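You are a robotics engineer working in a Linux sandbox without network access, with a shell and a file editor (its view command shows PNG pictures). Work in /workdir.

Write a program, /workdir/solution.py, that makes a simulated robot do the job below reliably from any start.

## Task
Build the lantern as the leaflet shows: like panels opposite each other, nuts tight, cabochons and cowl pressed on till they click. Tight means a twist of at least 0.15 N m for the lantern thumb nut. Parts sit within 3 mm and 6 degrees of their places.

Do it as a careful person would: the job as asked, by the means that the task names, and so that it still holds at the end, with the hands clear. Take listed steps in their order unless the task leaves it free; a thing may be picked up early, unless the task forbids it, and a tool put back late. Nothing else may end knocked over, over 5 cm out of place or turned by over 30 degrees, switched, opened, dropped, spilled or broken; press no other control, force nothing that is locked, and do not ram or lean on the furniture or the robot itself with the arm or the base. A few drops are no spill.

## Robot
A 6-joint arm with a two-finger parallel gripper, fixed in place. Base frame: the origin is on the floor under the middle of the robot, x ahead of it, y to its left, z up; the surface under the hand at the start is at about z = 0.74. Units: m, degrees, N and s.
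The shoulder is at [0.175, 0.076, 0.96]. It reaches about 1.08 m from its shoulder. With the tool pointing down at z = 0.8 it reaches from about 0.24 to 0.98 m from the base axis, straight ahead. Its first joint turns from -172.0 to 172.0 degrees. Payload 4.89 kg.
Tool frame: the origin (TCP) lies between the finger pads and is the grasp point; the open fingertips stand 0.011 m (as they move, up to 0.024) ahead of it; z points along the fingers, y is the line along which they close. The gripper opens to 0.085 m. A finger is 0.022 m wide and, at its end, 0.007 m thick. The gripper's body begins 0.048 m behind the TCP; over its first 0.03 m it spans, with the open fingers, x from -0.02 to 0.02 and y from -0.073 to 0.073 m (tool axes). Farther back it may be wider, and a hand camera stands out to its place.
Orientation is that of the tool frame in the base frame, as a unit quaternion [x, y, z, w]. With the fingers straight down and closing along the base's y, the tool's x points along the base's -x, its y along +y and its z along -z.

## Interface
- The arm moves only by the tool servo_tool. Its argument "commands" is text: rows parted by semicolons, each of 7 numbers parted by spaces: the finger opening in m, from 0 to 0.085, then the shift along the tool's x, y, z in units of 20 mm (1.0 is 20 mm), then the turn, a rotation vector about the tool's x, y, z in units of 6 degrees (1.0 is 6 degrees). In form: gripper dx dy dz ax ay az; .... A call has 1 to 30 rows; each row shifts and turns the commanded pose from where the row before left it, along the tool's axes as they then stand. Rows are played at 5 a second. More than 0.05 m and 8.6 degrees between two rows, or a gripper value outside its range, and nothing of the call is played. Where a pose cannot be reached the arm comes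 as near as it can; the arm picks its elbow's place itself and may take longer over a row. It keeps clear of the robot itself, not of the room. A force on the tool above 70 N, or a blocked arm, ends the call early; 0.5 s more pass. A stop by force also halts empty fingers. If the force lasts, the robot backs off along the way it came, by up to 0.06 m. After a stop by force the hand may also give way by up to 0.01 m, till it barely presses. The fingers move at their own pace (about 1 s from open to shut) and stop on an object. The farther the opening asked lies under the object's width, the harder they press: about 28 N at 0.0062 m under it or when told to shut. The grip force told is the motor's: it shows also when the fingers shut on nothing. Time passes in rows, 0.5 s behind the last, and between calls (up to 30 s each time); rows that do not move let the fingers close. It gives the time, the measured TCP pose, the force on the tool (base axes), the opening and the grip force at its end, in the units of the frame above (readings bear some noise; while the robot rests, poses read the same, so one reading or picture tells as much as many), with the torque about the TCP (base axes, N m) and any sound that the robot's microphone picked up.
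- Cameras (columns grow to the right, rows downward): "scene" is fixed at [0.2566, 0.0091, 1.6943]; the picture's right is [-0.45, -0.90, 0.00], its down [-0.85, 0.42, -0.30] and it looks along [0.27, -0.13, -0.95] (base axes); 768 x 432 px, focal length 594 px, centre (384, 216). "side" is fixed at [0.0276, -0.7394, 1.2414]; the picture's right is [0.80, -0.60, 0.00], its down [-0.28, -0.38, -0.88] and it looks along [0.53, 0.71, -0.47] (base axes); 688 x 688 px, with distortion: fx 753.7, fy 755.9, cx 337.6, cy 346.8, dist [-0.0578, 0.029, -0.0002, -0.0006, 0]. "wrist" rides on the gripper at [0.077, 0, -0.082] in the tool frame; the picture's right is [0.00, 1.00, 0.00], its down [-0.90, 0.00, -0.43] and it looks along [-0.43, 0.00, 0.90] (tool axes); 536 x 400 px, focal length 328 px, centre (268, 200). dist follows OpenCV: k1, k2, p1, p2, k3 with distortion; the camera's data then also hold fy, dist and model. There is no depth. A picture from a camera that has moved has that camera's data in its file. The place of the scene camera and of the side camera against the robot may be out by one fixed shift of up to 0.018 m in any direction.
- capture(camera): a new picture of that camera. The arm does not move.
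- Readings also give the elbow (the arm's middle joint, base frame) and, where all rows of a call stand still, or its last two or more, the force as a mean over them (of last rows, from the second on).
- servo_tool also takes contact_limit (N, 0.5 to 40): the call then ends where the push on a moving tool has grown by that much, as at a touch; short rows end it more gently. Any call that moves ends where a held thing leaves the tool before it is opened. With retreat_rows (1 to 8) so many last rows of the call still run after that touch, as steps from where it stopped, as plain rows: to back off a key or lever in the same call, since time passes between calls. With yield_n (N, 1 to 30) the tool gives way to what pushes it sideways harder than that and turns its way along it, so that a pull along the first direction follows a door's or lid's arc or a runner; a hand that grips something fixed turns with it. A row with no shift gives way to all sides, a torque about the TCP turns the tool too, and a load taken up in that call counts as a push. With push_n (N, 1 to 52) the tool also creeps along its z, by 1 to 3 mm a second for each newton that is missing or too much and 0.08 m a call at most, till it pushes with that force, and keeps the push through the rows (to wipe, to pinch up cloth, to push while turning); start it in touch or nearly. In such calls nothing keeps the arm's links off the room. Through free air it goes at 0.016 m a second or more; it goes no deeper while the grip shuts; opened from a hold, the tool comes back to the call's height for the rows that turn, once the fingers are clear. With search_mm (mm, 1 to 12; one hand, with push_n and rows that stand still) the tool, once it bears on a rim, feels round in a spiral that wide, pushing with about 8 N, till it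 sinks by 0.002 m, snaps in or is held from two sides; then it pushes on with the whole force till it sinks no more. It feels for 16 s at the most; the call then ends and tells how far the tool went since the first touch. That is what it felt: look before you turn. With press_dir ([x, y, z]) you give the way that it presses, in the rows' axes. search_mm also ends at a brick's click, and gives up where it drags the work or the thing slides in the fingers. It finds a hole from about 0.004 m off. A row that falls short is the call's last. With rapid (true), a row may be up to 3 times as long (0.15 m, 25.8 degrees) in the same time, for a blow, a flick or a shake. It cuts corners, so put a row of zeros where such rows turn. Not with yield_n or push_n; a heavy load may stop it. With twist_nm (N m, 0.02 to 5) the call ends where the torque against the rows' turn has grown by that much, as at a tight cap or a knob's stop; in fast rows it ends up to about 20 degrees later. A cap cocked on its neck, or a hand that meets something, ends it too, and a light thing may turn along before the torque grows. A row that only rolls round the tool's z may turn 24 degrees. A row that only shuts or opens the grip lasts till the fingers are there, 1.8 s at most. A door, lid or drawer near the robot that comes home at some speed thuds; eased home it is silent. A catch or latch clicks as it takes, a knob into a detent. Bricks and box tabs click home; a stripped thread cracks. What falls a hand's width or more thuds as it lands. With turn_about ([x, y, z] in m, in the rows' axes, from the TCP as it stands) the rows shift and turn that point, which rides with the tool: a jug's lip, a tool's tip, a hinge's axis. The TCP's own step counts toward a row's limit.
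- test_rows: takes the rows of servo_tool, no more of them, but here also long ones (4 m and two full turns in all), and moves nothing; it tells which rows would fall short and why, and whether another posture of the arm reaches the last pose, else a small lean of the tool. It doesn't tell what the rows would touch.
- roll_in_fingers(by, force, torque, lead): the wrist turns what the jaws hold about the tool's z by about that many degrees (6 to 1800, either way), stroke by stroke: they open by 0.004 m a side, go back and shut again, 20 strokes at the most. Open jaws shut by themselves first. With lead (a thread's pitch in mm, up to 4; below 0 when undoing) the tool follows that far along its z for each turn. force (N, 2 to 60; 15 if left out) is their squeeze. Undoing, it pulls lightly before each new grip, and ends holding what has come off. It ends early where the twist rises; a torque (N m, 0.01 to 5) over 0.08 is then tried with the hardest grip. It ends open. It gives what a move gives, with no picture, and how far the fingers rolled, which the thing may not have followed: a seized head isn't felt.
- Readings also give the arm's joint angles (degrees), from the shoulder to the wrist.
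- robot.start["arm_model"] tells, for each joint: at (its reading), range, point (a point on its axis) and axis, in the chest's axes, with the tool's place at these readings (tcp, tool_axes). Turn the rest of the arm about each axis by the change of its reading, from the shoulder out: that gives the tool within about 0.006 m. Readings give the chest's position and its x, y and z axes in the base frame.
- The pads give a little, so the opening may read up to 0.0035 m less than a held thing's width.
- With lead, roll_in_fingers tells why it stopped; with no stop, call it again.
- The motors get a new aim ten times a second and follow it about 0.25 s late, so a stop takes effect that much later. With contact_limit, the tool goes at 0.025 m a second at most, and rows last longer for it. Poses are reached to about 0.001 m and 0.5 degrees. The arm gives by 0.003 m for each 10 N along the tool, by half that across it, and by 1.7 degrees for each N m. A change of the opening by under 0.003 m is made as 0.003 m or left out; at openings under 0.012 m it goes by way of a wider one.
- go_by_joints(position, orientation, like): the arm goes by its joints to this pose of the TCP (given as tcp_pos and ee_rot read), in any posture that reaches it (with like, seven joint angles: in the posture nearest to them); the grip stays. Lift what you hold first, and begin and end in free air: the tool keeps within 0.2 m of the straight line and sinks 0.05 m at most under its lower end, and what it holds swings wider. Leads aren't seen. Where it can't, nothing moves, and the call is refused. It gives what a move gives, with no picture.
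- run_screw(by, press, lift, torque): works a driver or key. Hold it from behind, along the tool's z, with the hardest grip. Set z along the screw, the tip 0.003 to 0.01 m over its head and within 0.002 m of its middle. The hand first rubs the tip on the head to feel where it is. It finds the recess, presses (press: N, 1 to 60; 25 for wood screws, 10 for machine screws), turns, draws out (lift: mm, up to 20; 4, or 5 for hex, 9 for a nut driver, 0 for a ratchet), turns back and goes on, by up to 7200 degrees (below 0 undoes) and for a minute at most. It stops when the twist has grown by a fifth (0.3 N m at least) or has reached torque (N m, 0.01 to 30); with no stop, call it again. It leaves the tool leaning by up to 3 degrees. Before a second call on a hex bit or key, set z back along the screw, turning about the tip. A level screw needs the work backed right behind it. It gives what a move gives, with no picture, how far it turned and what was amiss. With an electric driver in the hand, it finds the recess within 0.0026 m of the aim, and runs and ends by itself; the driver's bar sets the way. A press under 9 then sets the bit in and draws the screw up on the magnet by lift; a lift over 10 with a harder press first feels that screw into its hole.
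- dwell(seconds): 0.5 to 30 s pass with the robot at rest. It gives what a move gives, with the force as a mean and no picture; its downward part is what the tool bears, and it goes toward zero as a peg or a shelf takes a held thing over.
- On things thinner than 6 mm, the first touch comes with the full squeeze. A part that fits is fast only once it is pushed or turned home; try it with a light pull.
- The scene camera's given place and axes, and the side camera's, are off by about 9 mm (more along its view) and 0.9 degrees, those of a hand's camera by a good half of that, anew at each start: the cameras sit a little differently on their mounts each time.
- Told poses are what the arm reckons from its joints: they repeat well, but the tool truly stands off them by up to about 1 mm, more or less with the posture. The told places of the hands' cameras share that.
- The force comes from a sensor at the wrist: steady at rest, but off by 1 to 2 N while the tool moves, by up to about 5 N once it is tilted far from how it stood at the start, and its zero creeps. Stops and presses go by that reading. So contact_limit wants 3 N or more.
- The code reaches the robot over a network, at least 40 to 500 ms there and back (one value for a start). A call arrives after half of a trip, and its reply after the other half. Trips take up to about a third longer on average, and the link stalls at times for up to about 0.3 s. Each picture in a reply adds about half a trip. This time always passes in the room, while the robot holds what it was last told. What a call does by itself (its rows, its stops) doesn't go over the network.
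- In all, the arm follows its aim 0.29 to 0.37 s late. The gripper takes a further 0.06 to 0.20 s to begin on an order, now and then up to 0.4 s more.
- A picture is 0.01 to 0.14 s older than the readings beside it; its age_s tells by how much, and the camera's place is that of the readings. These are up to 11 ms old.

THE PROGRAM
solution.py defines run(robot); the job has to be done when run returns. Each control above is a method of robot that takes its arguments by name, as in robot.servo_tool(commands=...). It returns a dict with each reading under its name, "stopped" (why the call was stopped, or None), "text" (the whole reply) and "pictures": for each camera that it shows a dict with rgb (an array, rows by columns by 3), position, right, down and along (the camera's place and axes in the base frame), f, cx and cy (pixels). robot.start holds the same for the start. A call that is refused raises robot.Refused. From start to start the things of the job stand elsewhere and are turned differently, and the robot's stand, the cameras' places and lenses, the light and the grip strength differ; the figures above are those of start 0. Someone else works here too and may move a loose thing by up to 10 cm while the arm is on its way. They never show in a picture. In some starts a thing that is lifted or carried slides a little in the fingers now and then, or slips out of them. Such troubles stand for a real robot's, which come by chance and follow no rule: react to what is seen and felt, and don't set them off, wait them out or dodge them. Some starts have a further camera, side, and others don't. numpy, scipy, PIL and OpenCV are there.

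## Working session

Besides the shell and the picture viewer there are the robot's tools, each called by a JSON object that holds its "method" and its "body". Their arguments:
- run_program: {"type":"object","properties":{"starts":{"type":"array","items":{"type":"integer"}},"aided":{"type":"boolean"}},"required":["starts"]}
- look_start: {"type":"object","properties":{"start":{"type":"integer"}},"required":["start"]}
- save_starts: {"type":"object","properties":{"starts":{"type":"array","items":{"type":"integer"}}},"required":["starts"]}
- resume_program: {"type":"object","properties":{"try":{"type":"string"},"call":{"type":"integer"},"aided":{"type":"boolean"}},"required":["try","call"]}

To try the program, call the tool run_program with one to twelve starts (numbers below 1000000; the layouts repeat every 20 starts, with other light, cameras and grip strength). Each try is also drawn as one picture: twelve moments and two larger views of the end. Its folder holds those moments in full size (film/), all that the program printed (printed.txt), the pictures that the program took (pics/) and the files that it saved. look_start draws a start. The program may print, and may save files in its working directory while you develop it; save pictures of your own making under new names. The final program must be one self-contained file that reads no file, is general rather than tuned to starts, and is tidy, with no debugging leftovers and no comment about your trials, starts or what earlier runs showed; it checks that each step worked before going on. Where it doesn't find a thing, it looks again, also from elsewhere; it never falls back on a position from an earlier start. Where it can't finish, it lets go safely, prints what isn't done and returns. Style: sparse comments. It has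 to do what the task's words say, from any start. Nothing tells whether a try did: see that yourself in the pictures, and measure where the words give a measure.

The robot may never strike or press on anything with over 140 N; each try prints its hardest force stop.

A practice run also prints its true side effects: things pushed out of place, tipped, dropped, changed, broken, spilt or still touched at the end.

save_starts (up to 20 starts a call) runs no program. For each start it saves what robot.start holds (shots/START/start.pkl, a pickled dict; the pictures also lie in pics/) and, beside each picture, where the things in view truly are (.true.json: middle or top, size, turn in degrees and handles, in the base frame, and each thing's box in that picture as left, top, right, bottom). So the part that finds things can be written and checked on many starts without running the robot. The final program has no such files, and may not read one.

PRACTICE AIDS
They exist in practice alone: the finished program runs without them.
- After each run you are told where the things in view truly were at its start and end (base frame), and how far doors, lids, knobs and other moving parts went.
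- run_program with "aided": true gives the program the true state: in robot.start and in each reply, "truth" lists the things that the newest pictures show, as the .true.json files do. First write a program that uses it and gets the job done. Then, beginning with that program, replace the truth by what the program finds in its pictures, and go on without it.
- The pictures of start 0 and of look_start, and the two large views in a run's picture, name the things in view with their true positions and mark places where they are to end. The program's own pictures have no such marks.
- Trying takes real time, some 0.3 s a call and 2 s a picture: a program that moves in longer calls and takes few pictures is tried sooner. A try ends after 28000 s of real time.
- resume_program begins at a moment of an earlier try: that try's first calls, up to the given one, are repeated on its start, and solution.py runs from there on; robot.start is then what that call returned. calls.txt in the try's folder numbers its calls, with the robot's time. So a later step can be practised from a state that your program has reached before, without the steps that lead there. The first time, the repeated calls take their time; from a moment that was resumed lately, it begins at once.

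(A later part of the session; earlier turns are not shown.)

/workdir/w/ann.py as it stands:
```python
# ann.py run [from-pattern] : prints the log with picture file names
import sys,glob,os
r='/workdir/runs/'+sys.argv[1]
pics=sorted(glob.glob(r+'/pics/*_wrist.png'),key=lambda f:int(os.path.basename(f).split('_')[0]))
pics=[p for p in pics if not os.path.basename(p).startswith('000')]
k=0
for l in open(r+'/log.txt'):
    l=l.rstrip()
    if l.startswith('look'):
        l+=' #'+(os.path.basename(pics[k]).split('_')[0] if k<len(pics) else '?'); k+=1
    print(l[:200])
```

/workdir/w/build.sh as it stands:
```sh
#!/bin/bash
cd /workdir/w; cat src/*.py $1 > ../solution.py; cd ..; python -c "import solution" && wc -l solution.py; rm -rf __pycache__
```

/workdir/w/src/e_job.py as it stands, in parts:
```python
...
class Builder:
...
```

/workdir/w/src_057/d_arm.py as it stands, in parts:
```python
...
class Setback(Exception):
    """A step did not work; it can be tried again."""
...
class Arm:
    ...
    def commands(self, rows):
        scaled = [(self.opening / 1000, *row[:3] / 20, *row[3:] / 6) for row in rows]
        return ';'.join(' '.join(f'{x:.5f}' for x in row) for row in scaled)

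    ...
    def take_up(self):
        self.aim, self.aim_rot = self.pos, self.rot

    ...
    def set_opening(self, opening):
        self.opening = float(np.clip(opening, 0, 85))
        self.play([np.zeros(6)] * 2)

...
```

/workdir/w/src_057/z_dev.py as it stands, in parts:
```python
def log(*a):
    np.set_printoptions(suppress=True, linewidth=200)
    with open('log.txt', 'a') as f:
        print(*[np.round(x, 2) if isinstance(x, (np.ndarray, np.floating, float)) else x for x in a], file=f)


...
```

```bash
cd /workdir/w; cat src/c_find.py
```

```text
# ---------------------------------------------------------------- finding things

CELL = 2.0
FIELD = np.stack(np.meshgrid(np.arange(160, 1000, CELL), np.arange(-860, 560, CELL), indexing='ij'), -1)
SHOULDER = np.array([60.0, 0.0, 960.0])
IN_REACH = norm(FIELD - SHOULDER[:2]) < 1000
BODY = 345  # how near to the base axis the hand can work

# Per kind: the height and the radius at which its colour shows best, and the tilts at which it can come to rest.
LOOKS = {'base': (0, 55, ()), 'roof': (2, 50, ()), 'cowl': (15, 22, (125,)), 'cup': (10, 19, (30, 90, 180)),
         'light': (14, 16, (90,)), 'nut': (11, 10, (42, 90, 180)), 'cabochon': (11, 6, (90, 135, 180)),
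         'post': (70, 8, (90,)), 'panel': (35, 24, (90,))}
TALL = ('post', 'panel')
LARGE = (*TALL, 'roof')
TABLE = Shape('green', [block((0, 1500), (-900, 900), (-50, 0))])
SURE, LIKELY = 0.47, 0.36


def cell_of(xy):
    index = ((xy - FIELD[0, 0]) / CELL).round().astype(int).clip(0, np.array(FIELD.shape[:2]) - 1)
    return index[..., 0], index[..., 1]


def footprint(things, above):
    """A map of the cells under the things that rise above a height."""
    mask = np.zeros(FIELD.shape[:2], np.uint8)
    for corners in (thing.world(solid.corners) for thing in things for solid in thing.shape.solids):
        if corners[:, 2].max() > above:
            cells = ((corners[:, :2] - FIELD[0, 0]) / CELL).round().astype(np.int32)
            cv2.fillConvexPoly(mask, cv2.convexHull(cells[:, ::-1].copy()), 1)
    return mask > 0


def depth_in(mask):
    return CELL * cv2.distanceTransform(np.pad(mask.astype(np.uint8), 1), cv2.DIST_L2, 5)[1:-1, 1:-1]


def coverage(views, colour, z, covered=()):
    """A map of the level z: the share of the views that show the colour at each cell."""
    points = np.dstack([FIELD, np.full(FIELD.shape[:2], z)])
    hits, seen = np.zeros((2, *FIELD.shape[:2]), np.float32)
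    for view in views:
        free = np.ones(view.size[::-1], np.uint8)
        for thing in (view.hand, *covered):
            for solid in thing.shape.solids:
                uv = view.project(thing.world(solid.corners)).clip(-5000, 5000)
                cv2.fillConvexPoly(free, cv2.convexHull(uv.round().astype(np.int32)), 0)
        free, uv = cv2.erode(free, np.ones((5, 5), np.uint8)), view.project(points)
        hits += sample(view.colours[colour] * free, uv, cv2.INTER_NEAREST)
        seen += sample(free, uv, cv2.INTER_NEAREST)
    return hits / (seen + 0.2)


def disc(radius):
    a = np.arange(-int(radius / CELL), int(radius / CELL) + 1) * CELL
    return (np.hypot(*np.meshgrid(a, a)) <= radius).astype(np.uint8)


def spots(cover, radius, most):
    """The places where the map holds a patch of about that radius, best first."""
    inner, outer = (cv2.filter2D(cover, -1, disc(r) / disc(r).sum()) for r in (radius, 1.6 * radius + 4))
    response = inner - outer
    places = []
    while len(places) < most and response.max() > 0.07:
        places.append(FIELD[np.unravel_index(response.argmax(), response.shape)])
        response[norm(FIELD - places[-1]) < 1.3 * radius + 3] = 0
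    return places


def without_large(cover, size):
    """The map without the patches that are longer than size."""
    _, labels, boxes, _ = cv2.connectedComponentsWithStats((cover > 0.5).astype(np.uint8))
    large = np.r_[False, CELL * boxes[1:, 2:4].max(1) > size][labels]
    return cover * (1 - cv2.dilate(large.astype(np.uint8), disc(10)))


def outlines(mask, opening):
    mask = cv2.morphologyEx(mask.astype(np.uint8), cv2.MORPH_OPEN, disc(opening))
    contours = cv2.findContours(mask, cv2.RETR_EXTERNAL, cv2.CHAIN_APPROX_SIMPLE)[0]
    largest_first = sorted(contours, key=cv2.contourArea, reverse=True)
    return [FIELD[c[:, 0, 1], c[:, 0, 0]].astype(np.float32) for c in largest_first]


def slab(sides, thickness):
    return Shape('wood', [block((sides[0], -sides[2]), (sides[1], -sides[3]), (-thickness, 0))])


def fit_tray(box, table, thickness, views, covered):
    """Draws each side of a rough box in to its edge."""
    middle, size, angle = box
    sides = np.tile(size, 2) / 2
    tray = Thing('tray', [*middle, table + thickness], turn('z', angle), slab(sides, thickness))
    for steps in (np.arange(-8, 4.1, 1), np.arange(-1.5, 1.6, 0.5)):
        for side in np.eye(4):
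            guesses = [Thing('tray', tray.pos, tray.rot, slab(sides + step * side, thickness)) for step in steps]
            sides = sides + steps[np.argmax([score(guess, views, covered) for guess in guesses])] * side
        tray.shape = slab(sides, thickness)
        tray = refine(tray, views, covered, [1, 1, 0, 0, 0, 1])
    return tray


def find_trays(views, table, covered):
    trays = []
    for outline in outlines(coverage(views, 'wood', table + TRAY, covered) > 0.55, 4):
        box = _, size, _ = cv2.minAreaRect(outline)
        if 150 < min(size) and max(size) < 340 and cv2.contourArea(outline) > 0.45 * size[0] * size[1]:
            fits = [fit_tray(box, table, thickness, views, covered) for thickness in (TRAY, RACK)]
            trays.append(max(fits, key=lambda tray: score(tray, views, covered)))
    return trays


def find_leaflet(views, table):
    """The leaflet, as a wedge that leans back from the near edge of its white."""
    for outline in outlines(coverage(views, 'white', table) > 0.5, 4)[:1]:
        hull = cv2.approxPolyDP(cv2.convexHull(outline), 4, True)[:, 0].astype(float)
        feet = [(a, b) for a, b in zip(hull, np.roll(hull, 1, 0)) if abs(b[1] - a[1]) > 200]
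        if feet:
            a, b = sorted(min(feet, key=lambda f: f[0][0] + f[1][0]), key=lambda p: p[1])
            half = max(215, norm(b - a) / 2)
            wedge = Solid([(x, y, z) for y in (-half, half) for x, z in ((0, 0), (190, 0), (148, 260))])
            yaw = np.degrees(np.arctan2(a[0] - b[0], b[1] - a[1]))
            return [Thing('leaflet', [*(a + b) / 2, table], turn('z', yaw), Shape('white', [wedge]))]
    return []


def resting(kind, xy, rot, level):
    thing = Thing(kind, [0, 0, 0], rot)
    return thing.at([*(xy - thing.middle[:2]), level - thing.bottom])


def foot_towards(part, point):
    """A toppled post or panel looks alike at both ends; its foot is taken to be the end nearer to point."""
    other = part.spun('x', 180)
    return other if part.kind in TALL and part.tilt > 50 and norm(other.pos - point) < norm(part.pos - point) else part


def metal_of(panel, views, others):
    counts = {'brass': 0, 'copper': 0}
    for view in views:
        inside = panel.world(panel.shape.inside)
        uv = view.project(inside[view.shows(inside, others)])
        for metal in counts:
            counts[metal] += int(sample(view.colours[metal], uv, cv2.INTER_NEAREST).sum())
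    return max(counts, key=counts.get)


def clutter(points, views, others):
    """The share of the points that every view of them shows against something other than bare table or tray."""
    seen, bare = np.zeros((2, len(points)), bool)
    for view in views:
        shown, ground = view.shows(points, others), view.colours['wood'] | view.colours['green']
        seen |= shown
        bare |= shown & (sample(ground, view.project(points), cv2.INTER_NEAREST) > 0)
    return (seen & ~bare).mean()


class Bench:
    """What is known of the table and of the things on it."""

    def __init__(self):
        self.table = 740.0
        self.base = None
        self.fitted = []
        self.loose = []
        self.trays = []
        self.scenery = []
        self.elbow_room = None
        self.front = None

    def top(self):
        """The table top. Till its front edge has been looked for, it is taken to reach back past the robot."""
        x, yaw = self.front or (-400, 0)
        return Thing('table', [x, 0, self.table], turn('z', yaw), TABLE)

    def lantern(self):
        base = self.base
        return [base] + [part.carried_by(base.pos, base.rot) for part in self.fitted] if base else []

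    def whole(self):
        """The lantern as it stands now, as one thing."""
        solids = [s.moved(part) for part in self.fitted for s in part.shape.solids]
        marks = [moved_edges(m, part) for part in self.fitted for m in part.shape.marks]
        return Thing('base', self.base.pos, self.base.rot,
                     Shape('brass', self.base.shape.solids + solids, self.base.shape.marks + marks))

    def others(self, than=None):
        return [t for t in self.lantern() + self.loose + self.trays if t is not than]

    def level(self, xy):
        """The height of what a thing at xy would stand on."""
        tops = [(t, t.pos[2] + 2 * (t.kind == 'roof')) for t in self.others()
                if t.kind in ('tray', 'base', 'roof') and t.tilt < 5]
        return max([z for t, z in tops if t.distance(np.array([[*xy, z - 1]]))[0] < 0] + [self.table])

    def standing(self, kind, xy):
        """The upright poses of a thing at xy: in its socket on a tray, or free."""
        poses = []
        if kind in ('cup', 'post', 'panel') and self.trays:
            rack = min(self.trays, key=lambda t: norm(t.pos[:2] - xy))
            poses += [resting(kind, xy, turn('z', a) @ rack.rot, self.table + SOCKET_FLOOR) for a in (0, 90)]
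        if kind not in ('cup', 'panel'):
            yaws = {'roof': range(0, 90, 4), 'post': range(0, 90, 10)}.get(kind, [0])
            # The roof is wide enough to bridge the gap beside a tray.
            levels = {self.level(xy), self.table + TRAY} if kind == 'roof' else [self.level(xy)]
            poses += [resting(kind, xy, turn('z', a), z) for a in yaws for z in levels]
        return poses

    def lying(self, kind, xy):
        """The poses of a thing at xy that leans or has tipped over."""
        if kind in TALL:
            rots = [turn('z', a) @ turn('x', tilt) for a in range(0, 360, 8) for tilt in range(2, 91, 8)]
            # A panel can also stick askew in a slot.
            rots += [pose.rot @ turn('x', tilt) @ turn('y', spin) for pose in self.standing(kind, xy) if kind == 'panel'
                     for tilt in (-5, 0, 5) for spin in range(-42, 43, 6)]
            return [resting(kind, xy, rot, self.table + z) for rot in rots for z in (2, RACK - 2)]
        if kind == 'roof':
            rots = [turn('z', a) @ turn('x', tilt) @ turn('z', spin) for a in range(0, 360, 15)
                    for tilt in (8, 20, 34, 48, 62, 76, 150, 176) for spin in (0, 22, 45, 68)]
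            levels = (65, 90) if norm(xy - self.base.pos[:2]) < 60 else (0, TRAY)
            return [resting(kind, xy, rot, self.table + z) for rot in rots for z in levels]
        return [resting(kind, xy, turn('z', a) @ turn('x', tilt), self.level(xy))
                for tilt in LOOKS[kind][2] for a in range(0, 360, 360 if tilt == 180 else 15)]

    def settle(self, thing, views, others, reaches=(2.5, 1.5, 1.2)):
        """Refines a pose in the ways in which such a thing is free to lie."""
        slack = np.array([2, 2, 0.5, 0, 0, 3.0 * (thing.kind in ('base', 'roof', 'post', 'panel'))])
        if not thing.upright and thing.tilt < 172:
            slack[2:] = 3, 6, 6, 10
        elif thing.kind == 'panel':
            slack[3:5] = 0.2 + 3 * abs(thing.rot[:2, 0])
        return refine(thing, views, others, slack, reaches)

    def way_up(self, thing, views, others):
        """Settles the near ties: a fallen panel is almost square, and a nut's boss shows only faintly."""
        if thing.kind == 'panel' and not thing.upright:
            poses = [self.settle(thing.spun('y', a), views, others, (4, 2.5, 1.5, 1.2)) for a in (0, 90)]
            best = max(poses, key=lambda pose: score(pose, views, others) - self.is_sunk(pose))
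            return best.spun('x', 180 * (best.tilt > 90))
        if thing.kind != 'nut' or 8 < thing.tilt < 172:
            return thing
        poses = [resting('nut', thing.middle[:2], turn('y', tilt), thing.bottom) for tilt in (0, 180)]
        upright, flipped = (self.settle(best_of([p], views, others, grid(3, 0.6))[0], views, others) for p in poses)
        log('  way up', round(score(upright, views, others) - score(flipped, views, others), 2))
        return upright if score(upright, views, others) - score(flipped, views, others) > 0.12 else flipped

    def is_sunk(self, part):
        """Whether the pose of a panel or the roof reaches into the table or into a thing that has no slot for it."""
        if part.kind == 'roof':
            grounds = self.lantern() + self.trays
        else:
            grounds = [self.base] + (self.trays if abs(part.rot[2, 1]) > 0.75 else [])
        points = part.world(part.shape.skin)
        return part.bottom < self.table - 4 or any(t.distance(points).min() < -4 for t in grounds)

    def identify(self, kind, xy, views, others, reach, tipped=True):
        """The pose of a thing of that kind near xy that best explains the views, and its score."""
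        views = [v for v in views if v.shows(np.array([[*xy, self.table + 20]]))[0]]
        best, best_score = None, 0
        # Many things look like a post or a panel from one side.
        for poses in (self.standing, self.lying)[:1 + tipped] if len(views) > (kind in TALL) else []:
            wide = tipped and kind in LARGE
            for guess in best_of(poses(kind, xy), views, others, grid(reach, max(1, reach / 7)), 10 if wide else 5):
                thing = self.settle(guess, views, others, (8, 6, 4, 2.5, 1.5, 1.2)[0 if wide else 2:])
                good = score(thing, views, others) + 0.03 * (thing.tilt < 5)
                if good > max(best_score, 0.3) and (
                        kind not in ('panel', 'roof') or has_own_edges(thing, views, others) and not self.is_sunk(thing)):
                    best, best_score = thing, good
            if best_score > 0.62:
                break
        return best and self.way_up(best, views, others), best_score

    def find_base(self, views):
        best, best_score = None, 0.25
        for xy in spots(coverage(views, 'brass', self.table + PLATE), LOOKS['base'][1], 3):
            guesses = [Thing('base', [*xy, self.table + PLATE], turn('z', a)) for a in range(0, 90, 4)]
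            guess = best_of(guesses, views, [], grid(12, 2))[0]
            base = refine(guess, views, [], [4, 4, 8, 0, 0, 3], (6, 4, 2.5, 1.5))
            if score(base, views, []) > best_score:
                best, best_score = base, score(base, views, [])
        return best

    def slots(self, views, most):
        """Where panels seem to stand on the trays. They are too thin to be found by their colour."""
        places, merits = [], []
        steps = np.stack(np.meshgrid(np.arange(-108, 109, 4), np.arange(-130, 131, 1.5), [0]), -1).reshape(-1, 3)
        for tray in self.trays:
            for guess in self.standing('panel', tray.pos[:2]):
                shifts = steps @ guess.rot.T
                merits.extend(merit(*scan(guess, views, [tray], shifts)[:2]))
                places.extend(guess.pos[:2] + shifts[:, :2])
        places, merits, best = np.array(places), np.array(merits), []
        while len(best) < most and merits.any():
            best.append(places[merits.argmax()])
            merits[norm(places - best[-1]) < 35] = 0
        return best

    def covers(self, kind, views, heights):
        """A map of where the kind's colour shows at any of the heights over the table, apart from known things."""
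        colour = SHAPES[kind].colour
        known = [t for t in self.others() + self.scenery
                 if t.kind not in ('tray', 'base', 'roof') or colour in (t.shape.colour, 'metal') and t.kind != 'tray']
        return np.max([coverage(views, colour, self.table + z, known) for z in heights], axis=0) * IN_REACH

    def patches(self, kind, views, most):
        """Where things of the kind seem to be on the table, the trays or the roof."""
        height, radius, _ = LOOKS[kind]
        cover = self.covers(kind, views, (height, height + TRAY))
        places = spots(without_large(cover, 2 * SHAPES[kind].reach + 55), radius, most)
        for roof in (t for t in self.lantern() if t.kind == 'roof'):
            on_top = [t for t in self.lantern() if t.top > roof.pos[2] + 8 and t.kind not in ('base', 'roof')]
            cover = coverage(views, SHAPES[kind].colour, roof.pos[2] + height, on_top)
            places += spots(cover * (norm(FIELD - roof.pos[:2]) < 75), radius, 3)
        return places

    def toppled(self, kind, views):
        """The middles of the patches that a large part would make, however it lies or leans."""
        mask, middles = self.covers(kind, views, range(2, 70, 8)) > 0.75, []
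        # The wider opening parts a panel from whatever of its colour it touches.
        for middle, size, _ in map(cv2.minAreaRect, outlines(mask, 2) + outlines(mask, 26)):
            if 25 < max(size) < 2 * SHAPES[kind].reach + 40 and all(norm(middle - other) > 15 for other in middles):
                middles.append(np.array(middle))
        return middles[:5]

    def sightings(self, kind, views, wanted):
        """Rounds of poses and scores; large parts that lie askew are looked for only if too few stand."""
        places = self.slots(views, 2 * wanted + 3) if kind == 'panel' else self.patches(kind, views, 2 * wanted + 3)
        yield [self.identify(kind, xy, views, self.others(), max(7, LOOKS[kind][1] / 4), kind not in LARGE)
               for xy in places]
        if kind in LARGE:
            yield [self.identify(kind, xy, views, self.others(), 18) for xy in self.toppled(kind, views)]
        # Over the lantern, the colour of a metal part tells nothing.
        if kind in ('panel', 'roof'):
            yield [self.identify(kind, self.base.world(np.array([x, y, 0]))[:2], views, self.others(), 22)
                   for x, y in ((0, 0), *32 * SIDES)]

    def is_new(self, thing):
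        spacing = 60 if thing.kind == 'panel' and thing.upright else max(12, LOOKS[thing.kind][1])
        return all(norm(thing.middle - t.middle) > (spacing if t.kind == thing.kind else 12) for t in self.others())

    def take_stock(self, kind, views, wanted):
        """Adds up to wanted things of that kind to the loose ones. Tipped ones get a closer look later."""
        for found in self.sightings(kind, views, wanted) if wanted > 0 else []:
            for thing, good in sorted(found, key=lambda f: -f[1]):
                log('  found', kind, thing.pos, round(thing.tilt), round(good, 2), self.is_new(thing)) if good > 0.3 else 0
                if good > LIKELY and (good > SURE or kind not in LARGE and 8 < thing.tilt < 172) and self.is_new(thing):
                    thing.metal = metal_of(thing, views, self.others()) if kind == 'panel' else None
                    self.loose.append(thing)
                    wanted -= 1
                    if not wanted:
                        return

    def map_table(self, views):
        trays = find_trays(views, self.table, self.lantern() + self.scenery)
        if len(trays) >= len(self.trays):
            self.trays = trays
        self.elbow_room = depth_in(coverage(views, 'green', self.table) > 0.45)

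    def map_front(self, views):
        bare = coverage(views, 'green', self.table) > 0.45
        self.elbow_room = depth_in(bare | (self.elbow_room > 0))
        bare = cv2.morphologyEx(bare.astype(np.uint8), cv2.MORPH_OPEN, disc(12))
        seen = bare.any(0)
        if seen.sum() > 100:
            slope, x = siegelslopes(FIELD[bare.argmax(0)[seen], 0, 0], FIELD[0, seen, 1])
            self.front = x, -np.degrees(np.arctan(slope))


# ---------------------------------------------------------------- sliding a fallen panel

STRIDE, NOTCH = 4, 7.5
LENGTH, OVERHANG = 83, 28
PRESS_POINTS = np.array([(x, 0, LENGTH / 2 + z) for x in range(-26, 27, 13) for z in range(-28, 29, 14)])


def flat_panel(x, y, yaw, level):
    return resting('panel', np.array([x, y]), turn('z', yaw + 90) @ turn('x', 90), level)


def overhangs(support):
    """The poses (x, y, yaw) of a flat panel with an end out over a side of the support."""
    for angle in (0, 90, 180, 270):
        rot, corners = support.rot @ turn('z', angle), support.shape.corners @ turn('z', angle)
        for y in np.arange(corners[:, 1].min() + 32, corners[:, 1].max() - 32, 16):
            xy = (support.pos + rot @ [corners[:, 0].max() + OVERHANG - LENGTH / 2, y, 0])[:2]
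            if norm(FIELD[cell_of(xy)] - xy) < CELL:
                yield *xy, heading(rot)


def slide_path(start, goals, blocked, footing):
    """The cheapest way over a lattice of poses from start to one of the priced goals, and each step's cost."""
    i, j = cell_of(start[:2])
    lattice = np.s_[i % STRIDE::STRIDE, j % STRIDE::STRIDE]
    around = np.stack(np.meshgrid(*[np.arange(-64, 65, CELL)] * 2, indexing='ij'), -1)
    shapes = [(abs(around @ turn('z', yaw)[:2, :2]) < [45, 43]).all(-1) for yaw in start[2] + np.arange(0, 180, NOTCH)]
    costs = np.array([cv2.filter2D(blocked.astype(np.float32), -1, shape.astype(np.float32))[lattice].clip(0)
                      for shape in shapes]) + 10 * (12 - footing[lattice]).clip(0)
    unit = np.array([STRIDE * CELL, STRIDE * CELL, NOTCH])
    costs, origin = np.moveaxis(costs, 0, -1), np.array([i // STRIDE, j // STRIDE, 0])
    costs[[0, -1]] = costs[:, [0, -1]] = 1e6

    def node(pose):
        return tuple((origin + ((pose - start) / unit).round().astype(int)) % costs.shape)

    ends = {node(goal): goal for goal in goals}
    to_go = np.full(costs.shape, 1e9)
    for end, goal in ends.items():
        to_go[end] = costs[end] + goals[goal]
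    moves = np.array(list(product((-1, 0, 1), repeat=3)))
    for _ in range(130):
        to_go = np.minimum(to_go, costs + grey_erosion(to_go, structure=-norm(moves).reshape(3, 3, 3), mode='wrap'))
    path = [start]
    while node(path[-1]) not in ends and len(path) < 130:
        move = min(moves, key=lambda m: to_go[node(path[-1] + unit * m)] + norm(m) + 1e9 * (not m.any()))
        path.append(path[-1] + unit * move)
    if node(path[-1]) in ends:
        path.append(path[-1] + wrap(ends[node(path[-1])] - path[-1], 180))
    return np.array(path), np.array([costs[node(pose)] for pose in path])
```

```bash
cd /workdir/w; cat > x_drop2.py <<'EOF'


def run(robot):
    B = Builder(robot); arm = B.arm
    rng = np.random.default_rng(int(abs(1e4 * np.sum(robot.start['tcp_pos']))) + int(robot.start['pictures']['wrist']['rgb'].sum()) % 1000)
    state = dict(left=None, drops=0)
    quota = dict(roof=3, cup=int(rng.random() < 0.5), light=int(rng.random() < 0.5))
    play, lift = arm.play, B.lift

    def my_play(rows, **options):
        if state['left'] is None:
            return play(rows, **options)
        if state['left'] >= len(rows):
            state['left'] -= len(rows)
            return play(rows, **options)
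        n, state['left'] = state['left'], None
        rows = list(rows[:n + 3]) + [np.zeros(6)] * 2
        text = arm.commands(rows).split(';')
        was = arm.opening
        text = [t if i < n else f'{(B.held_width + 14) / 1000:.4f} ' + t.split(' ', 1)[1] for i, t in enumerate(text)]
        arm.reading = robot.servo_tool(commands=';'.join(text))
        arm.take_up(); arm.set_opening(was)
        state['drops'] += 1
        log('DROP', B.held.kind, arm.pos, arm.reading['t'], arm.width)
        return 'dropped on purpose'

    def armed_lift():
        if quota.get(B.held.kind):
            quota[B.held.kind] -= 1
            state['left'] = int(rng.integers(4, 15))
        lift()

    arm.play, B.lift = my_play, armed_lift
    fit = B.fit

    def my_fit():
        if len(B.bench.fitted) >= 11:
            raise Setback('harness done')
        fit()

    B.fit = my_fit
    for stage in (B.build, B.withdraw):
        try:
            stage()
        except Exception as setback:
            print('Stopped:', setback)
            log(__import__('traceback').format_exc())
    print('left', len(B.steps), 'drops', state['drops'])
EOF
./build.sh x_drop2.py
```

```text
2124 solution.py
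```

{"method": "run_program", "body": {"starts": [87,83,84,85,88,89]}}

```text
start 87: the program ran to its end; ended at 682 s after 361 calls; force stops 0; side effects: none; picture: runs/059_start87/film.png
truly, at the start (base frame, m): lantern base middle [0.667, -0.206, 0.796], turned -176.0 degrees; grooved post middle [0.737, 0.087, 0.788], turned -99.0 degrees; grooved post middle [0.728, 0.033, 0.788], turned -99.0 degrees; grooved post middle [0.719, -0.02, 0.788], turned -99.0 degrees; grooved post middle [0.71, -0.073, 0.788], turned -99.0 degrees; brass lantern panel middle [0.585, 0.087, 0.785], turned -99.0 degrees; brass lantern panel middle [0.635, -0.037, 0.785], turned -99.0 degrees; copper lantern panel middle [0.566, -0.025, 0.785], turned -99.0 degrees; copper lantern panel middle [0.654, 0.076, 0.785], turned -99.0 degrees; candle cup middle [0.692, -0.538, 0.754], turned -90.0 degrees; tea light middle [0.774, -0.569, 0.762], turned -35.0 degrees; lantern roof middle [0.738, -0.392, 0.765], turned 109.0 degrees; lantern thumb nut middle [0.628, -0.364, 0.761], turned -90.0 degrees; resin cabochon middle [0.562, -0.415, 0.762], turned -90.0 degrees; lantern thumb nut middle [0.633, -0.406, 0.761], turned 46.0 degrees; resin cabochon middle [0.562, -0.462, 0.762], turned -90.0 degrees
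truly, at the end (base frame, m): lantern base middle [0.667, -0.206, 0.796], turned -176.0 degrees; grooved post middle [0.714, -0.248, 0.794], turned -86.0 degrees; grooved post middle [0.625, -0.255, 0.794], turned -86.0 degrees; grooved post middle [0.618, -0.165, 0.794], turned -86.0 degrees; grooved post middle [0.708, -0.158, 0.794], turned -85.0 degrees; brass lantern panel middle [0.621, -0.21, 0.795], turned -86.0 degrees; brass lantern panel middle [0.711, -0.202, 0.795], turned -86.0 degrees; copper lantern panel middle [0.663, -0.162, 0.795], turned -176.0 degrees; copper lantern panel middle [0.67, -0.251, 0.795], turned -176.0 degrees; candle cup middle [0.666, -0.206, 0.776], turned -86.0 degrees; tea light middle [0.667, -0.206, 0.786], turned -7.0 degrees; lantern roof middle [0.666, -0.207, 0.849], turned 94.0 degrees; lantern thumb nut middle [0.628, -0.364, 0.761], turned -90.0 degrees; resin cabochon middle [0.562, -0.415, 0.762], turned -90.0 degrees; lantern thumb nut middle [0.633, -0.406, 0.761], turned 46.0 degrees; resin cabochon middle [0.562, -0.462, 0.762], turned -90.0 degrees
Trying again: dropped on purpose
Trying again: dropped on purpose
Trying again: dropped on purpose
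Trying again: dropped on purpose
Trying again: dropped on purpose
Stopped: harness done
left 9 drops 5

start 83: the program ran to its end; ended at 234 s after 106 calls; force stops 0; side effects: none; picture: runs/059_start83/film.png
truly, at the start (base frame, m): lantern base middle [0.624, -0.242, 0.796], turned 88.0 degrees; grooved post middle [0.714, 0.08, 0.788], turned -95.0 degrees; grooved post middle [0.709, 0.026, 0.788], turned -95.0 degrees; grooved post middle [0.704, -0.028, 0.788], turned -95.0 degrees; grooved post middle [0.699, -0.082, 0.788], turned -95.0 degrees; brass lantern panel middle [0.562, 0.07, 0.785], turned -95.0 degrees; brass lantern panel middle [0.622, -0.05, 0.785], turned -95.0 degrees; copper lantern panel middle [0.552, -0.044, 0.785], turned -95.0 degrees; copper lantern panel middle [0.632, 0.063, 0.785], turned -95.0 degrees; candle cup middle [0.638, -0.554, 0.754], turned -91.0 degrees; tea light middle [0.716, -0.555, 0.762], turned -91.0 degrees; lantern roof middle [0.686, -0.429, 0.765], turned -91.0 degrees; lantern thumb nut middle [0.587, -0.368, 0.761], turned 33.0 degrees; resin cabochon middle [0.505, -0.461, 0.762], turned -9.0 degrees; lantern thumb nut middle [0.6, -0.443, 0.761], turned -178.0 degrees; resin cabochon middle [0.558, -0.447, 0.762], turned -126.0 degrees
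truly, at the end (base frame, m): lantern base middle [0.624, -0.242, 0.796], turned 88.0 degrees; grooved post middle [0.714, 0.08, 0.788], turned -95.0 degrees; grooved post middle [0.709, 0.026, 0.788], turned -95.0 degrees; grooved post middle [0.704, -0.028, 0.788], turned -95.0 degrees; grooved post middle [0.699, -0.082, 0.788], turned -95.0 degrees; brass lantern panel middle [0.562, 0.07, 0.785], turned -95.0 degrees; brass lantern panel middle [0.622, -0.05, 0.785], turned -95.0 degrees; copper lantern panel middle [0.552, -0.044, 0.785], turned -95.0 degrees; copper lantern panel middle [0.632, 0.063, 0.785], turned -95.0 degrees; candle cup middle [0.635, -0.441, 0.767], turned -94.0 degrees; tea light middle [0.716, -0.555, 0.762], turned -91.0 degrees; lantern roof middle [0.686, -0.429, 0.765], turned -91.0 degrees; lantern thumb nut middle [0.587, -0.368, 0.761], turned 33.0 degrees; resin cabochon middle [0.505, -0.461, 0.762], turned -9.0 degrees; lantern thumb nut middle [0.6, -0.443, 0.761], turned -178.0 degrees; resin cabochon middle [0.558, -0.447, 0.762], turned -126.0 degrees
Trying again: dropped on purpose
Stopped: no candle cup was found
left 20 drops 1

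start 84: the program ran to its end; ended at 694 s after 330 calls; force stops 0; side effects: none; picture: runs/059_start84/film.png
truly, at the start (base frame, m): lantern base middle [0.463, -0.089, 0.796], turned 25.0 degrees; grooved post middle [0.577, 0.237, 0.788], turned -91.0 degrees; grooved post middle [0.576, 0.183, 0.788], turned -91.0 degrees; grooved post middle [0.575, 0.129, 0.788], turned -91.0 degrees; grooved post middle [0.574, 0.075, 0.788], turned -91.0 degrees; brass lantern panel middle [0.427, 0.216, 0.785], turned -91.0 degrees; brass lantern panel middle [0.495, 0.1, 0.785], turned -91.0 degrees; copper lantern panel middle [0.425, 0.102, 0.785], turned -91.0 degrees; copper lantern panel middle [0.497, 0.214, 0.785], turned -91.0 degrees; candle cup middle [0.492, -0.388, 0.754], turned -90.0 degrees; tea light middle [0.571, -0.361, 0.762], turned 151.0 degrees; lantern roof middle [0.538, -0.262, 0.765], turned -90.0 degrees; lantern thumb nut middle [0.428, -0.214, 0.761], turned -90.0 degrees; resin cabochon middle [0.362, -0.265, 0.762], turned -90.0 degrees; lantern thumb nut middle [0.428, -0.268, 0.761], turned -90.0 degrees; resin cabochon middle [0.362, -0.312, 0.762], turned -90.0 degrees
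truly, at the end (base frame, m): lantern base middle [0.463, -0.089, 0.796], turned 25.0 degrees; grooved post middle [0.523, -0.11, 0.794], turned -64.0 degrees; grooved post middle [0.441, -0.149, 0.794], turned -64.0 degrees; grooved post middle [0.403, -0.067, 0.794], turned -64.0 degrees; grooved post middle [0.484, -0.028, 0.794], turned -64.0 degrees; brass lantern panel middle [0.422, -0.108, 0.795], turned -65.0 degrees; brass lantern panel middle [0.503, -0.069, 0.795], turned -64.0 degrees; copper lantern panel middle [0.443, -0.048, 0.795], turned -155.0 degrees; copper lantern panel middle [0.482, -0.13, 0.795], turned -155.0 degrees; candle cup middle [0.463, -0.089, 0.776], turned -95.0 degrees; tea light middle [0.462, -0.089, 0.786], turned 128.0 degrees; lantern roof middle [0.462, -0.089, 0.849], turned -64.0 degrees; lantern thumb nut middle [0.428, -0.214, 0.761], turned -90.0 degrees; resin cabochon middle [0.362, -0.265, 0.762], turned -90.0 degrees; lantern thumb nut middle [0.428, -0.268, 0.761], turned -90.0 degrees; resin cabochon middle [0.362, -0.312, 0.762], turned -90.0 degrees
Trying again: dropped on purpose
Trying again: dropped on purpose
Trying again: dropped on purpose
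Trying again: dropped on purpose
Trying again: dropped on purpose
Stopped: harness done
left 9 drops 5

start 85: the program ran to its end; ended at 718 s after 316 calls; force stops 0; side effects: none; picture: runs/059_start85/film.png
truly, at the start (base frame, m): lantern base middle [0.525, -0.105, 0.796], turned -74.0 degrees; grooved post middle [0.606, 0.196, 0.788], turned -90.0 degrees; grooved post middle [0.606, 0.142, 0.788], turned -90.0 degrees; grooved post middle [0.606, 0.088, 0.788], turned -90.0 degrees; grooved post middle [0.606, 0.034, 0.788], turned -90.0 degrees; brass lantern panel middle [0.456, 0.172, 0.785], turned -90.0 degrees; brass lantern panel middle [0.526, 0.058, 0.785], turned -90.0 degrees; copper lantern panel middle [0.456, 0.058, 0.785], turned -90.0 degrees; copper lantern panel middle [0.526, 0.172, 0.785], turned -90.0 degrees; candle cup middle [0.542, -0.438, 0.754], turned -90.0 degrees; tea light middle [0.62, -0.438, 0.762], turned -90.0 degrees; lantern roof middle [0.588, -0.312, 0.765], turned -90.0 degrees; lantern thumb nut middle [0.478, -0.264, 0.761], turned -90.0 degrees; resin cabochon middle [0.412, -0.315, 0.762], turned -90.0 degrees; lantern thumb nut middle [0.497, -0.362, 0.761], turned 1.0 degrees; resin cabochon middle [0.412, -0.362, 0.762], turned -90.0 degrees
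truly, at the end (base frame, m): lantern base middle [0.525, -0.105, 0.796], turned -74.0 degrees; grooved post middle [0.581, -0.135, 0.794], turned -73.0 degrees; grooved post middle [0.495, -0.161, 0.794], turned -74.0 degrees; grooved post middle [0.469, -0.075, 0.794], turned -74.0 degrees; grooved post middle [0.556, -0.049, 0.794], turned -74.0 degrees; brass lantern panel middle [0.482, -0.118, 0.795], turned -74.0 degrees; brass lantern panel middle [0.569, -0.092, 0.795], turned -74.0 degrees; copper lantern panel middle [0.513, -0.062, 0.795], turned -164.0 degrees; copper lantern panel middle [0.539, -0.148, 0.795], turned -164.0 degrees; candle cup middle [0.525, -0.105, 0.776], turned -89.0 degrees; tea light middle [0.525, -0.105, 0.786], turned -88.0 degrees; lantern roof middle [0.525, -0.104, 0.849], turned -74.0 degrees; lantern thumb nut middle [0.478, -0.264, 0.761], turned -90.0 degrees; resin cabochon middle [0.412, -0.315, 0.762], turned -90.0 degrees; lantern thumb nut middle [0.497, -0.362, 0.761], turned 1.0 degrees; resin cabochon middle [0.412, -0.362, 0.762], turned -90.0 degrees
Trying again: stopped in row 4: the held thing left the tool
Trying again: dropped on purpose
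Trying again: dropped on purpose
Trying again: dropped on purpose
Stopped: harness done
left 9 drops 3

start 88: the program ran to its end; ended at 801 s after 351 calls; force stops 0; side effects: none; picture: runs/059_start88/film.png
truly, at the start (base frame, m): lantern base middle [0.704, -0.262, 0.796], turned -119.0 degrees; grooved post middle [0.745, 0.04, 0.788], turned -96.0 degrees; grooved post middle [0.739, -0.014, 0.788], turned -96.0 degrees; grooved post middle [0.733, -0.067, 0.788], turned -96.0 degrees; grooved post middle [0.727, -0.121, 0.788], turned -96.0 degrees; brass lantern panel middle [0.593, 0.033, 0.785], turned -96.0 degrees; brass lantern panel middle [0.65, -0.088, 0.785], turned -96.0 degrees; copper lantern panel middle [0.58, -0.081, 0.785], turned -96.0 degrees; copper lantern panel middle [0.663, 0.025, 0.785], turned -96.0 degrees; candle cup middle [0.691, -0.586, 0.754], turned -89.0 degrees; tea light middle [0.769, -0.585, 0.762], turned -89.0 degrees; lantern roof middle [0.735, -0.46, 0.765], turned -89.0 degrees; lantern thumb nut middle [0.624, -0.413, 0.761], turned -89.0 degrees; resin cabochon middle [0.583, -0.484, 0.762], turned -11.0 degrees; lantern thumb nut middle [0.625, -0.467, 0.761], turned -89.0 degrees; resin cabochon middle [0.572, -0.526, 0.762], turned 71.0 degrees
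truly, at the end (base frame, m): lantern base middle [0.704, -0.262, 0.796], turned -119.0 degrees; grooved post middle [0.766, -0.244, 0.794], turned -119.0 degrees; grooved post middle [0.722, -0.323, 0.794], turned -118.0 degrees; grooved post middle [0.643, -0.28, 0.794], turned -120.0 degrees; grooved post middle [0.687, -0.201, 0.794], turned -119.0 degrees; brass lantern panel middle [0.683, -0.301, 0.795], turned -29.0 degrees; brass lantern panel middle [0.727, -0.223, 0.795], turned -29.0 degrees; copper lantern panel middle [0.666, -0.241, 0.795], turned -119.0 degrees; copper lantern panel middle [0.744, -0.283, 0.795], turned -120.0 degrees; candle cup middle [0.705, -0.262, 0.776], turned -88.0 degrees; tea light middle [0.705, -0.263, 0.786], turned -104.0 degrees; lantern roof middle [0.705, -0.262, 0.849], turned -119.0 degrees; lantern thumb nut middle [0.61, -0.426, 0.761], turned -89.0 degrees; resin cabochon middle [0.583, -0.484, 0.762], turned -11.0 degrees; lantern thumb nut middle [0.625, -0.467, 0.761], turned -89.0 degrees; resin cabochon middle [0.572, -0.526, 0.762], turned 71.0 degrees
Trying again: dropped on purpose
Trying again: dropped on purpose
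Trying again: dropped on purpose
Trying again: dropped on purpose
Stopped: harness done
left 9 drops 4

start 89: the program ran to its end; ended at 277 s after 127 calls; force stops 0; side effects: none; picture: runs/059_start89/film.png
truly, at the start (base frame, m): lantern base middle [0.543, -0.076, 0.796], turned -111.0 degrees; grooved post middle [0.579, 0.243, 0.788], turned -97.0 degrees; grooved post middle [0.572, 0.19, 0.788], turned -97.0 degrees; grooved post middle [0.565, 0.136, 0.788], turned -97.0 degrees; grooved post middle [0.559, 0.082, 0.788], turned -97.0 degrees; brass lantern panel middle [0.427, 0.238, 0.785], turned -97.0 degrees; brass lantern panel middle [0.483, 0.116, 0.785], turned -97.0 degrees; copper lantern panel middle [0.413, 0.125, 0.785], turned -97.0 degrees; copper lantern panel middle [0.497, 0.229, 0.785], turned -97.0 degrees; candle cup middle [0.542, -0.383, 0.754], turned -87.0 degrees; tea light middle [0.61, -0.364, 0.762], turned -32.0 degrees; lantern roof middle [0.582, -0.255, 0.765], turned -87.0 degrees; lantern thumb nut middle [0.472, -0.197, 0.761], turned -151.0 degrees; resin cabochon middle [0.441, -0.336, 0.762], turned 81.0 degrees; lantern thumb nut middle [0.473, -0.266, 0.761], turned -87.0 degrees; resin cabochon middle [0.409, -0.313, 0.762], turned -87.0 degrees
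truly, at the end (base frame, m): lantern base middle [0.543, -0.076, 0.796], turned -111.0 degrees; grooved post middle [0.579, 0.243, 0.788], turned -97.0 degrees; grooved post middle [0.572, 0.19, 0.788], turned -97.0 degrees; grooved post middle [0.565, 0.136, 0.788], turned -97.0 degrees; grooved post middle [0.559, 0.082, 0.788], turned -97.0 degrees; brass lantern panel middle [0.427, 0.238, 0.785], turned -97.0 degrees; brass lantern panel middle [0.483, 0.116, 0.785], turned -97.0 degrees; copper lantern panel middle [0.413, 0.125, 0.785], turned -97.0 degrees; copper lantern panel middle [0.497, 0.229, 0.785], turned -97.0 degrees; candle cup middle [0.543, -0.076, 0.776], turned -94.0 degrees; tea light middle [0.582, -0.241, 0.785], turned -30.0 degrees; lantern roof middle [0.582, -0.255, 0.765], turned -87.0 degrees; lantern thumb nut middle [0.472, -0.197, 0.761], turned -151.0 degrees; resin cabochon middle [0.441, -0.336, 0.762], turned 81.0 degrees; lantern thumb nut middle [0.473, -0.266, 0.761], turned -87.0 degrees; resin cabochon middle [0.409, -0.313, 0.762], turned -87.0 degrees
Trying again: dropped on purpose
Stopped: no tea light was found
left 19 drops 1
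```

```bash
cd /workdir/w; python ann.py 059_start83 | sed -n '/DROP/,$p' | head -40; python ann.py 059_start89 | sed -n '/DROP/,$p' | head -40; cat dev2.py | head -60; cat t47.py | head -40
```

```text
DROP cup [ 629.1 -333.1  901.1] 97.3 28.1
SETBACK dropped on purpose 97.3 [ 629.1 -333.1  901.1] 28.1
look 85.1 #051
look 85.1 #054
look 85.1 #056
look 85.1 #060
look 85.1 #062
look 85.1 #065
look 85.1 #067
look 85.1 #070
look 85.1 #072
look 85.1 #074
look 85.1 #078
look 85.1 #080
look 85.1 #083
look 85.1 #085
look 85.1 #087
look 85.1 #090
look 85.1 #092
look 85.1 #096
look 85.1 #098
look 85.1 #100
look 85.1 #103
look 85.1 #105
look 85.1 #107
look 85.1 #109
look 85.1 #113
look 85.1 #115
look 85.1 #117
look 85.1 #120
look 85.1 #122
look 85.1 #124
look 85.1 #126
  found cup [ 625.77 -439.82  753.18] 27 0.34 True
Traceback (most recent call last):
  File "solution.py", line 2120, in run
    stage()
    ~~~~~^^
  File "solution.py", line 2046, in build
    self.fit()
DROP light [ 553.2 -119.6  900.1] 140.9 22.0
SETBACK dropped on purpose 140.9 [ 553.2 -119.6  900.1] 22.0
look 85.3 #077
look 85.3 #080
look 85.3 #082
  found light [ 589.08 -259.13  773.12] 89 0.31 False
look 85.3 #086
look 85.3 #088
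look 85.3 #091
look 85.3 #093
look 85.3 #095
look 85.3 #097
look 85.3 #100
  found light [ 584.52 -243.36  756.42] 0 0.31 True
look 85.3 #104
look 85.3 #106
look 85.3 #108
look 85.3 #111
look 85.3 #113
look 85.3 #115
look 85.3 #117
look 85.3 #121
look 85.3 #123
look 85.3 #125
look 85.3 #127
look 85.3 #130
look 85.3 #132
look 85.3 #134
  found light [ 584.34 -242.36  775.18] 91 0.34 True
look 85.3 #138
look 85.3 #140
look 85.3 #142
look 85.3 #144
look 85.3 #147
look 85.3 #149
look 85.3 #151
  found light [ 591.61 -229.14  775.62] 85 0.33 True
Traceback (most recent call last):
  File "solution.py", line 2120, in run
    stage()
import json,os,re,subprocess
exec(open('/workdir/w/dev.py').read())
for f in sorted(glob.glob('/workdir/w/src/[d-e]_*.py')): exec(compile(open(f).read(),f,'exec'))
def log(*a): print(*[np.round(x, 2) if isinstance(x, (np.ndarray, np.floating, float)) else x for x in a])
def runlog(run): return subprocess.run(['python','/workdir/w/ann.py',run],capture_output=True,text=True).stdout.splitlines()
def nums(s): return np.array([float(x) for x in re.findall(r'-?\d+\.?\d*(?:e-?\d+)?',s)])
def runmount(run):
    for l in runlog(run):
        if l.startswith('mount'): n=nums(l); return n[:6],Thing('base',n[6:9],turn('z',n[9]))
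def pview(run,num,mount,width):
    f=f'/workdir/runs/{run}/pics/{num}_wrist'
    p=json.load(open(f+'.json')); p['rgb']=cv2.imread(f+'.png')[:,:,::-1].copy()
    A=np.array([p[k] for k in ('right','down','along')]).T
    T=np.array([[0,1,0],[-0.903,0,-0.43],[-0.43,0,0.903]]).T
    rot=Rotation.from_matrix(A@np.linalg.inv(T)).as_matrix()
    hand=Thing('hand',1000*np.array(p['position'])-rot@CAMERA_AT,rot,fingers(round(width)))
    v=View(p,mount,rungains(run),hand); v.tag=str(num); return v
def looks(run):
    return [(l.split('#')[1],float(l.split()[1])) for l in runlog(run) if l.startswith('look')]

@functools.cache
def rungains(run):
    class V: pass
    vs=[]
    for f in sorted(glob.glob(f'/workdir/runs/{run}/pics/*_wrist.png'),key=lambda f:int(os.path.basename(f).split('_')[0]))[1:8]:
        v=V(); v.rgb=cv2.imread(f)[:,:,::-1].astype('f4'); vs.append(v)
    return white_balance(vs)
exec(open('/workdir/w/t36.py').read().split("if __name__=='__main__':\n  mount")[0])
mount,b=surveyed('058_start87'); run='057_start87'; st=leaflet_steps()
b.fitted=st[:10]; b.loose=[t for t in b.loose if t.kind in('nut','cabochon','cowl')]
ns=[os.path.basename(f).split('_')[0] for f in sorted(glob.glob(f'/workdir/runs/{run}/pics/*_wrist.png'))][-3:]
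vs=[pview(run,n,mount,85) for n in ns]
B=builder(b,st[10:])
roof,good=b.identify('roof',np.array([722,-315.]),vs,b.others(),6); print(roof.pos,roof.tilt,heading(roof.rot),good,b.base.pos,heading(b.base.rot))
b.loose.append(roof); print('grasps',len(B.grasps(roof)))
fit=FITS['roof']; pos=np.array([*roof.pos[:2],roof.pos[2]+fit.tips+tip_reach(fit.width)])
for yaw in wrap(heading(roof.rot) + np.arange(15, 360, 30)):
    h=Thing('hand',pos,tool(yaw),swept_hand(42,48))
    print(round(yaw),round(clearance(h,[t for t in B.obstacles(roof) if t.top>roof.pos[2]+5]),1),round(clearance(h,b.scenery),1),can_lift(pos,tool(yaw),b.scenery),wrist_fits(pos,tool(yaw),[]),[round(float(s.distance(h.local(np.vstack([t.world(t.shape.skin) for t in b.lantern()]))).min())) for s in h.shape.solids])
mont([draw(v,[roof],s=1,others=b.others()) for v in vs],3,'/workdir/w/m0.png')
```

```bash
cd /workdir/w; P=../runs/059_start83/pics; Q=../runs/059_start89/pics; python mm.py m0.png 1 3 $P/051_wrist.png $P/054_wrist.png $P/056_wrist.png $Q/077_wrist.png $Q/080_wrist.png $Q/082_wrist.png; cat t36.py | head -50; sed -n '/^SHAPES/,/^}/p' src/a_shapes.py
```

```text
exec(open('/workdir/w/dev4.py').read().split("if __name__")[0])
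class FakeArm:
    aim=np.array([500,0,1000.]); aim_rot=DOWN; opening=0; reading=dict(t=0)
    def can_lower(self,*a): return True
    def __getattr__(self,n): return lambda *a,**k: print('   arm',n,*[x.round(1) for x in a if isinstance(x,np.ndarray) and x.ndim==1]) if n in('creep',) else None
def builder(b,steps):
    B=Builder.__new__(Builder); B.arm=FakeArm(); B.bench=b; B.steps=steps; B.held=None; B.snags=[]; B.setbacks=0; B.last_seen=np.zeros(3); B.astray=False
    B.travel=lambda *a:None; B.view_of=None
    return B
if __name__=='__main__':
  mount,b=surveyed('033_start7'); B=builder(b,leaflet_steps())
  for t in b.loose: print(t.kind,t.pos.round(),len(B.grasps(t)),end='; ')
  print()
  for run,ns,front in [('033_start0',(578,580,582),None),('033_start0',(293,295,297),(244,0)),('033_start4',(307,309,311),(244,0)),('033_start6',(434,436,438),None),('033_start5',(205,207,209),(330,0)),('033_start5',(268,270,272),(330,0))]:
    mount,b,steps=state_at(run,ns[0]); vs=views_of(run,mount,ns); b.front=b.front or front; b.elbow_room=depth_in((b.elbow_room>0)|((FIELD[...,0]>b.front[0])&(FIELD[...,0]<420)&~footprint(b.others(),0))); B=builder(b,steps)
    n=len(b.loose); b.take_stock('panel',vs,1); p=b.loose[-1]; t0=time.time()
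    print(run,p.middle.round(),p.upright,len(B.grasps(p)))
    try: B.retrieve(p)
    except Exception as e: print('EXC',repr(e))
    print('   time',round(time.time()-t0),flush=True)
SHAPES = {
    'base': Shape('brass', [box(62.1, 62.1, -PLATE, -0.6), lathe((13, -0.6), (13, 21.9))]
                  + [lathe((2.9, -0.6), (2.9, 98.9), at=c * ROD_PITCH, n=12) for c in CORNERS],
                  [mark(ring(5, 21.9, n=16))] + [mark(ring(13.3, -0.6, c * ROD_PITCH, 4)) for c in CORNERS]),
    'cup': Shape('copper', [lathe((21.9, 10), (21.9, 19.6)), lathe((4.8, 0), (4.8, 10), n=12)], [mark(ring(20, 19.6))]),
    'light': Shape('white', [lathe((18.8, 0), (18.8, 15.6))]),
    'post': Shape('black', [box(8, 8, 0, 88)]),
    'panel': Shape('metal', [box(39.5, 0.6, 0, 83)]),
    'roof': Shape('copper', [box(58, 58, 0, 2), lathe((20.6, 2), (20.6, 22.7))],
                  [mark(ring(17, 22.7))] + [mark(ring(3.6, 2, c * ROD_PITCH, 12)) for c in CORNERS]),
    'nut': Shape('brass', [lathe((12, 4), (12, 14)), lathe((6.8, 0), (6.8, 4), n=20)],
                 [mark(ring(3.2, 14, n=12)), mark(ring(3.2, 0, n=12), -UP)]),
    'cabochon': Shape('blue', [dome(7.1, 3.7, 11.3, 0), lathe((8, 0), (8, 11.2), n=24)]),
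    'cowl': Shape('brass', [lathe((23.8, 5.8), (23.8, 13.4), (3, 25.5)), lathe((16.8, 0), (16.8, 5.8)),
                            dome(6.8, 6.8, 31, -84)]),
}
```

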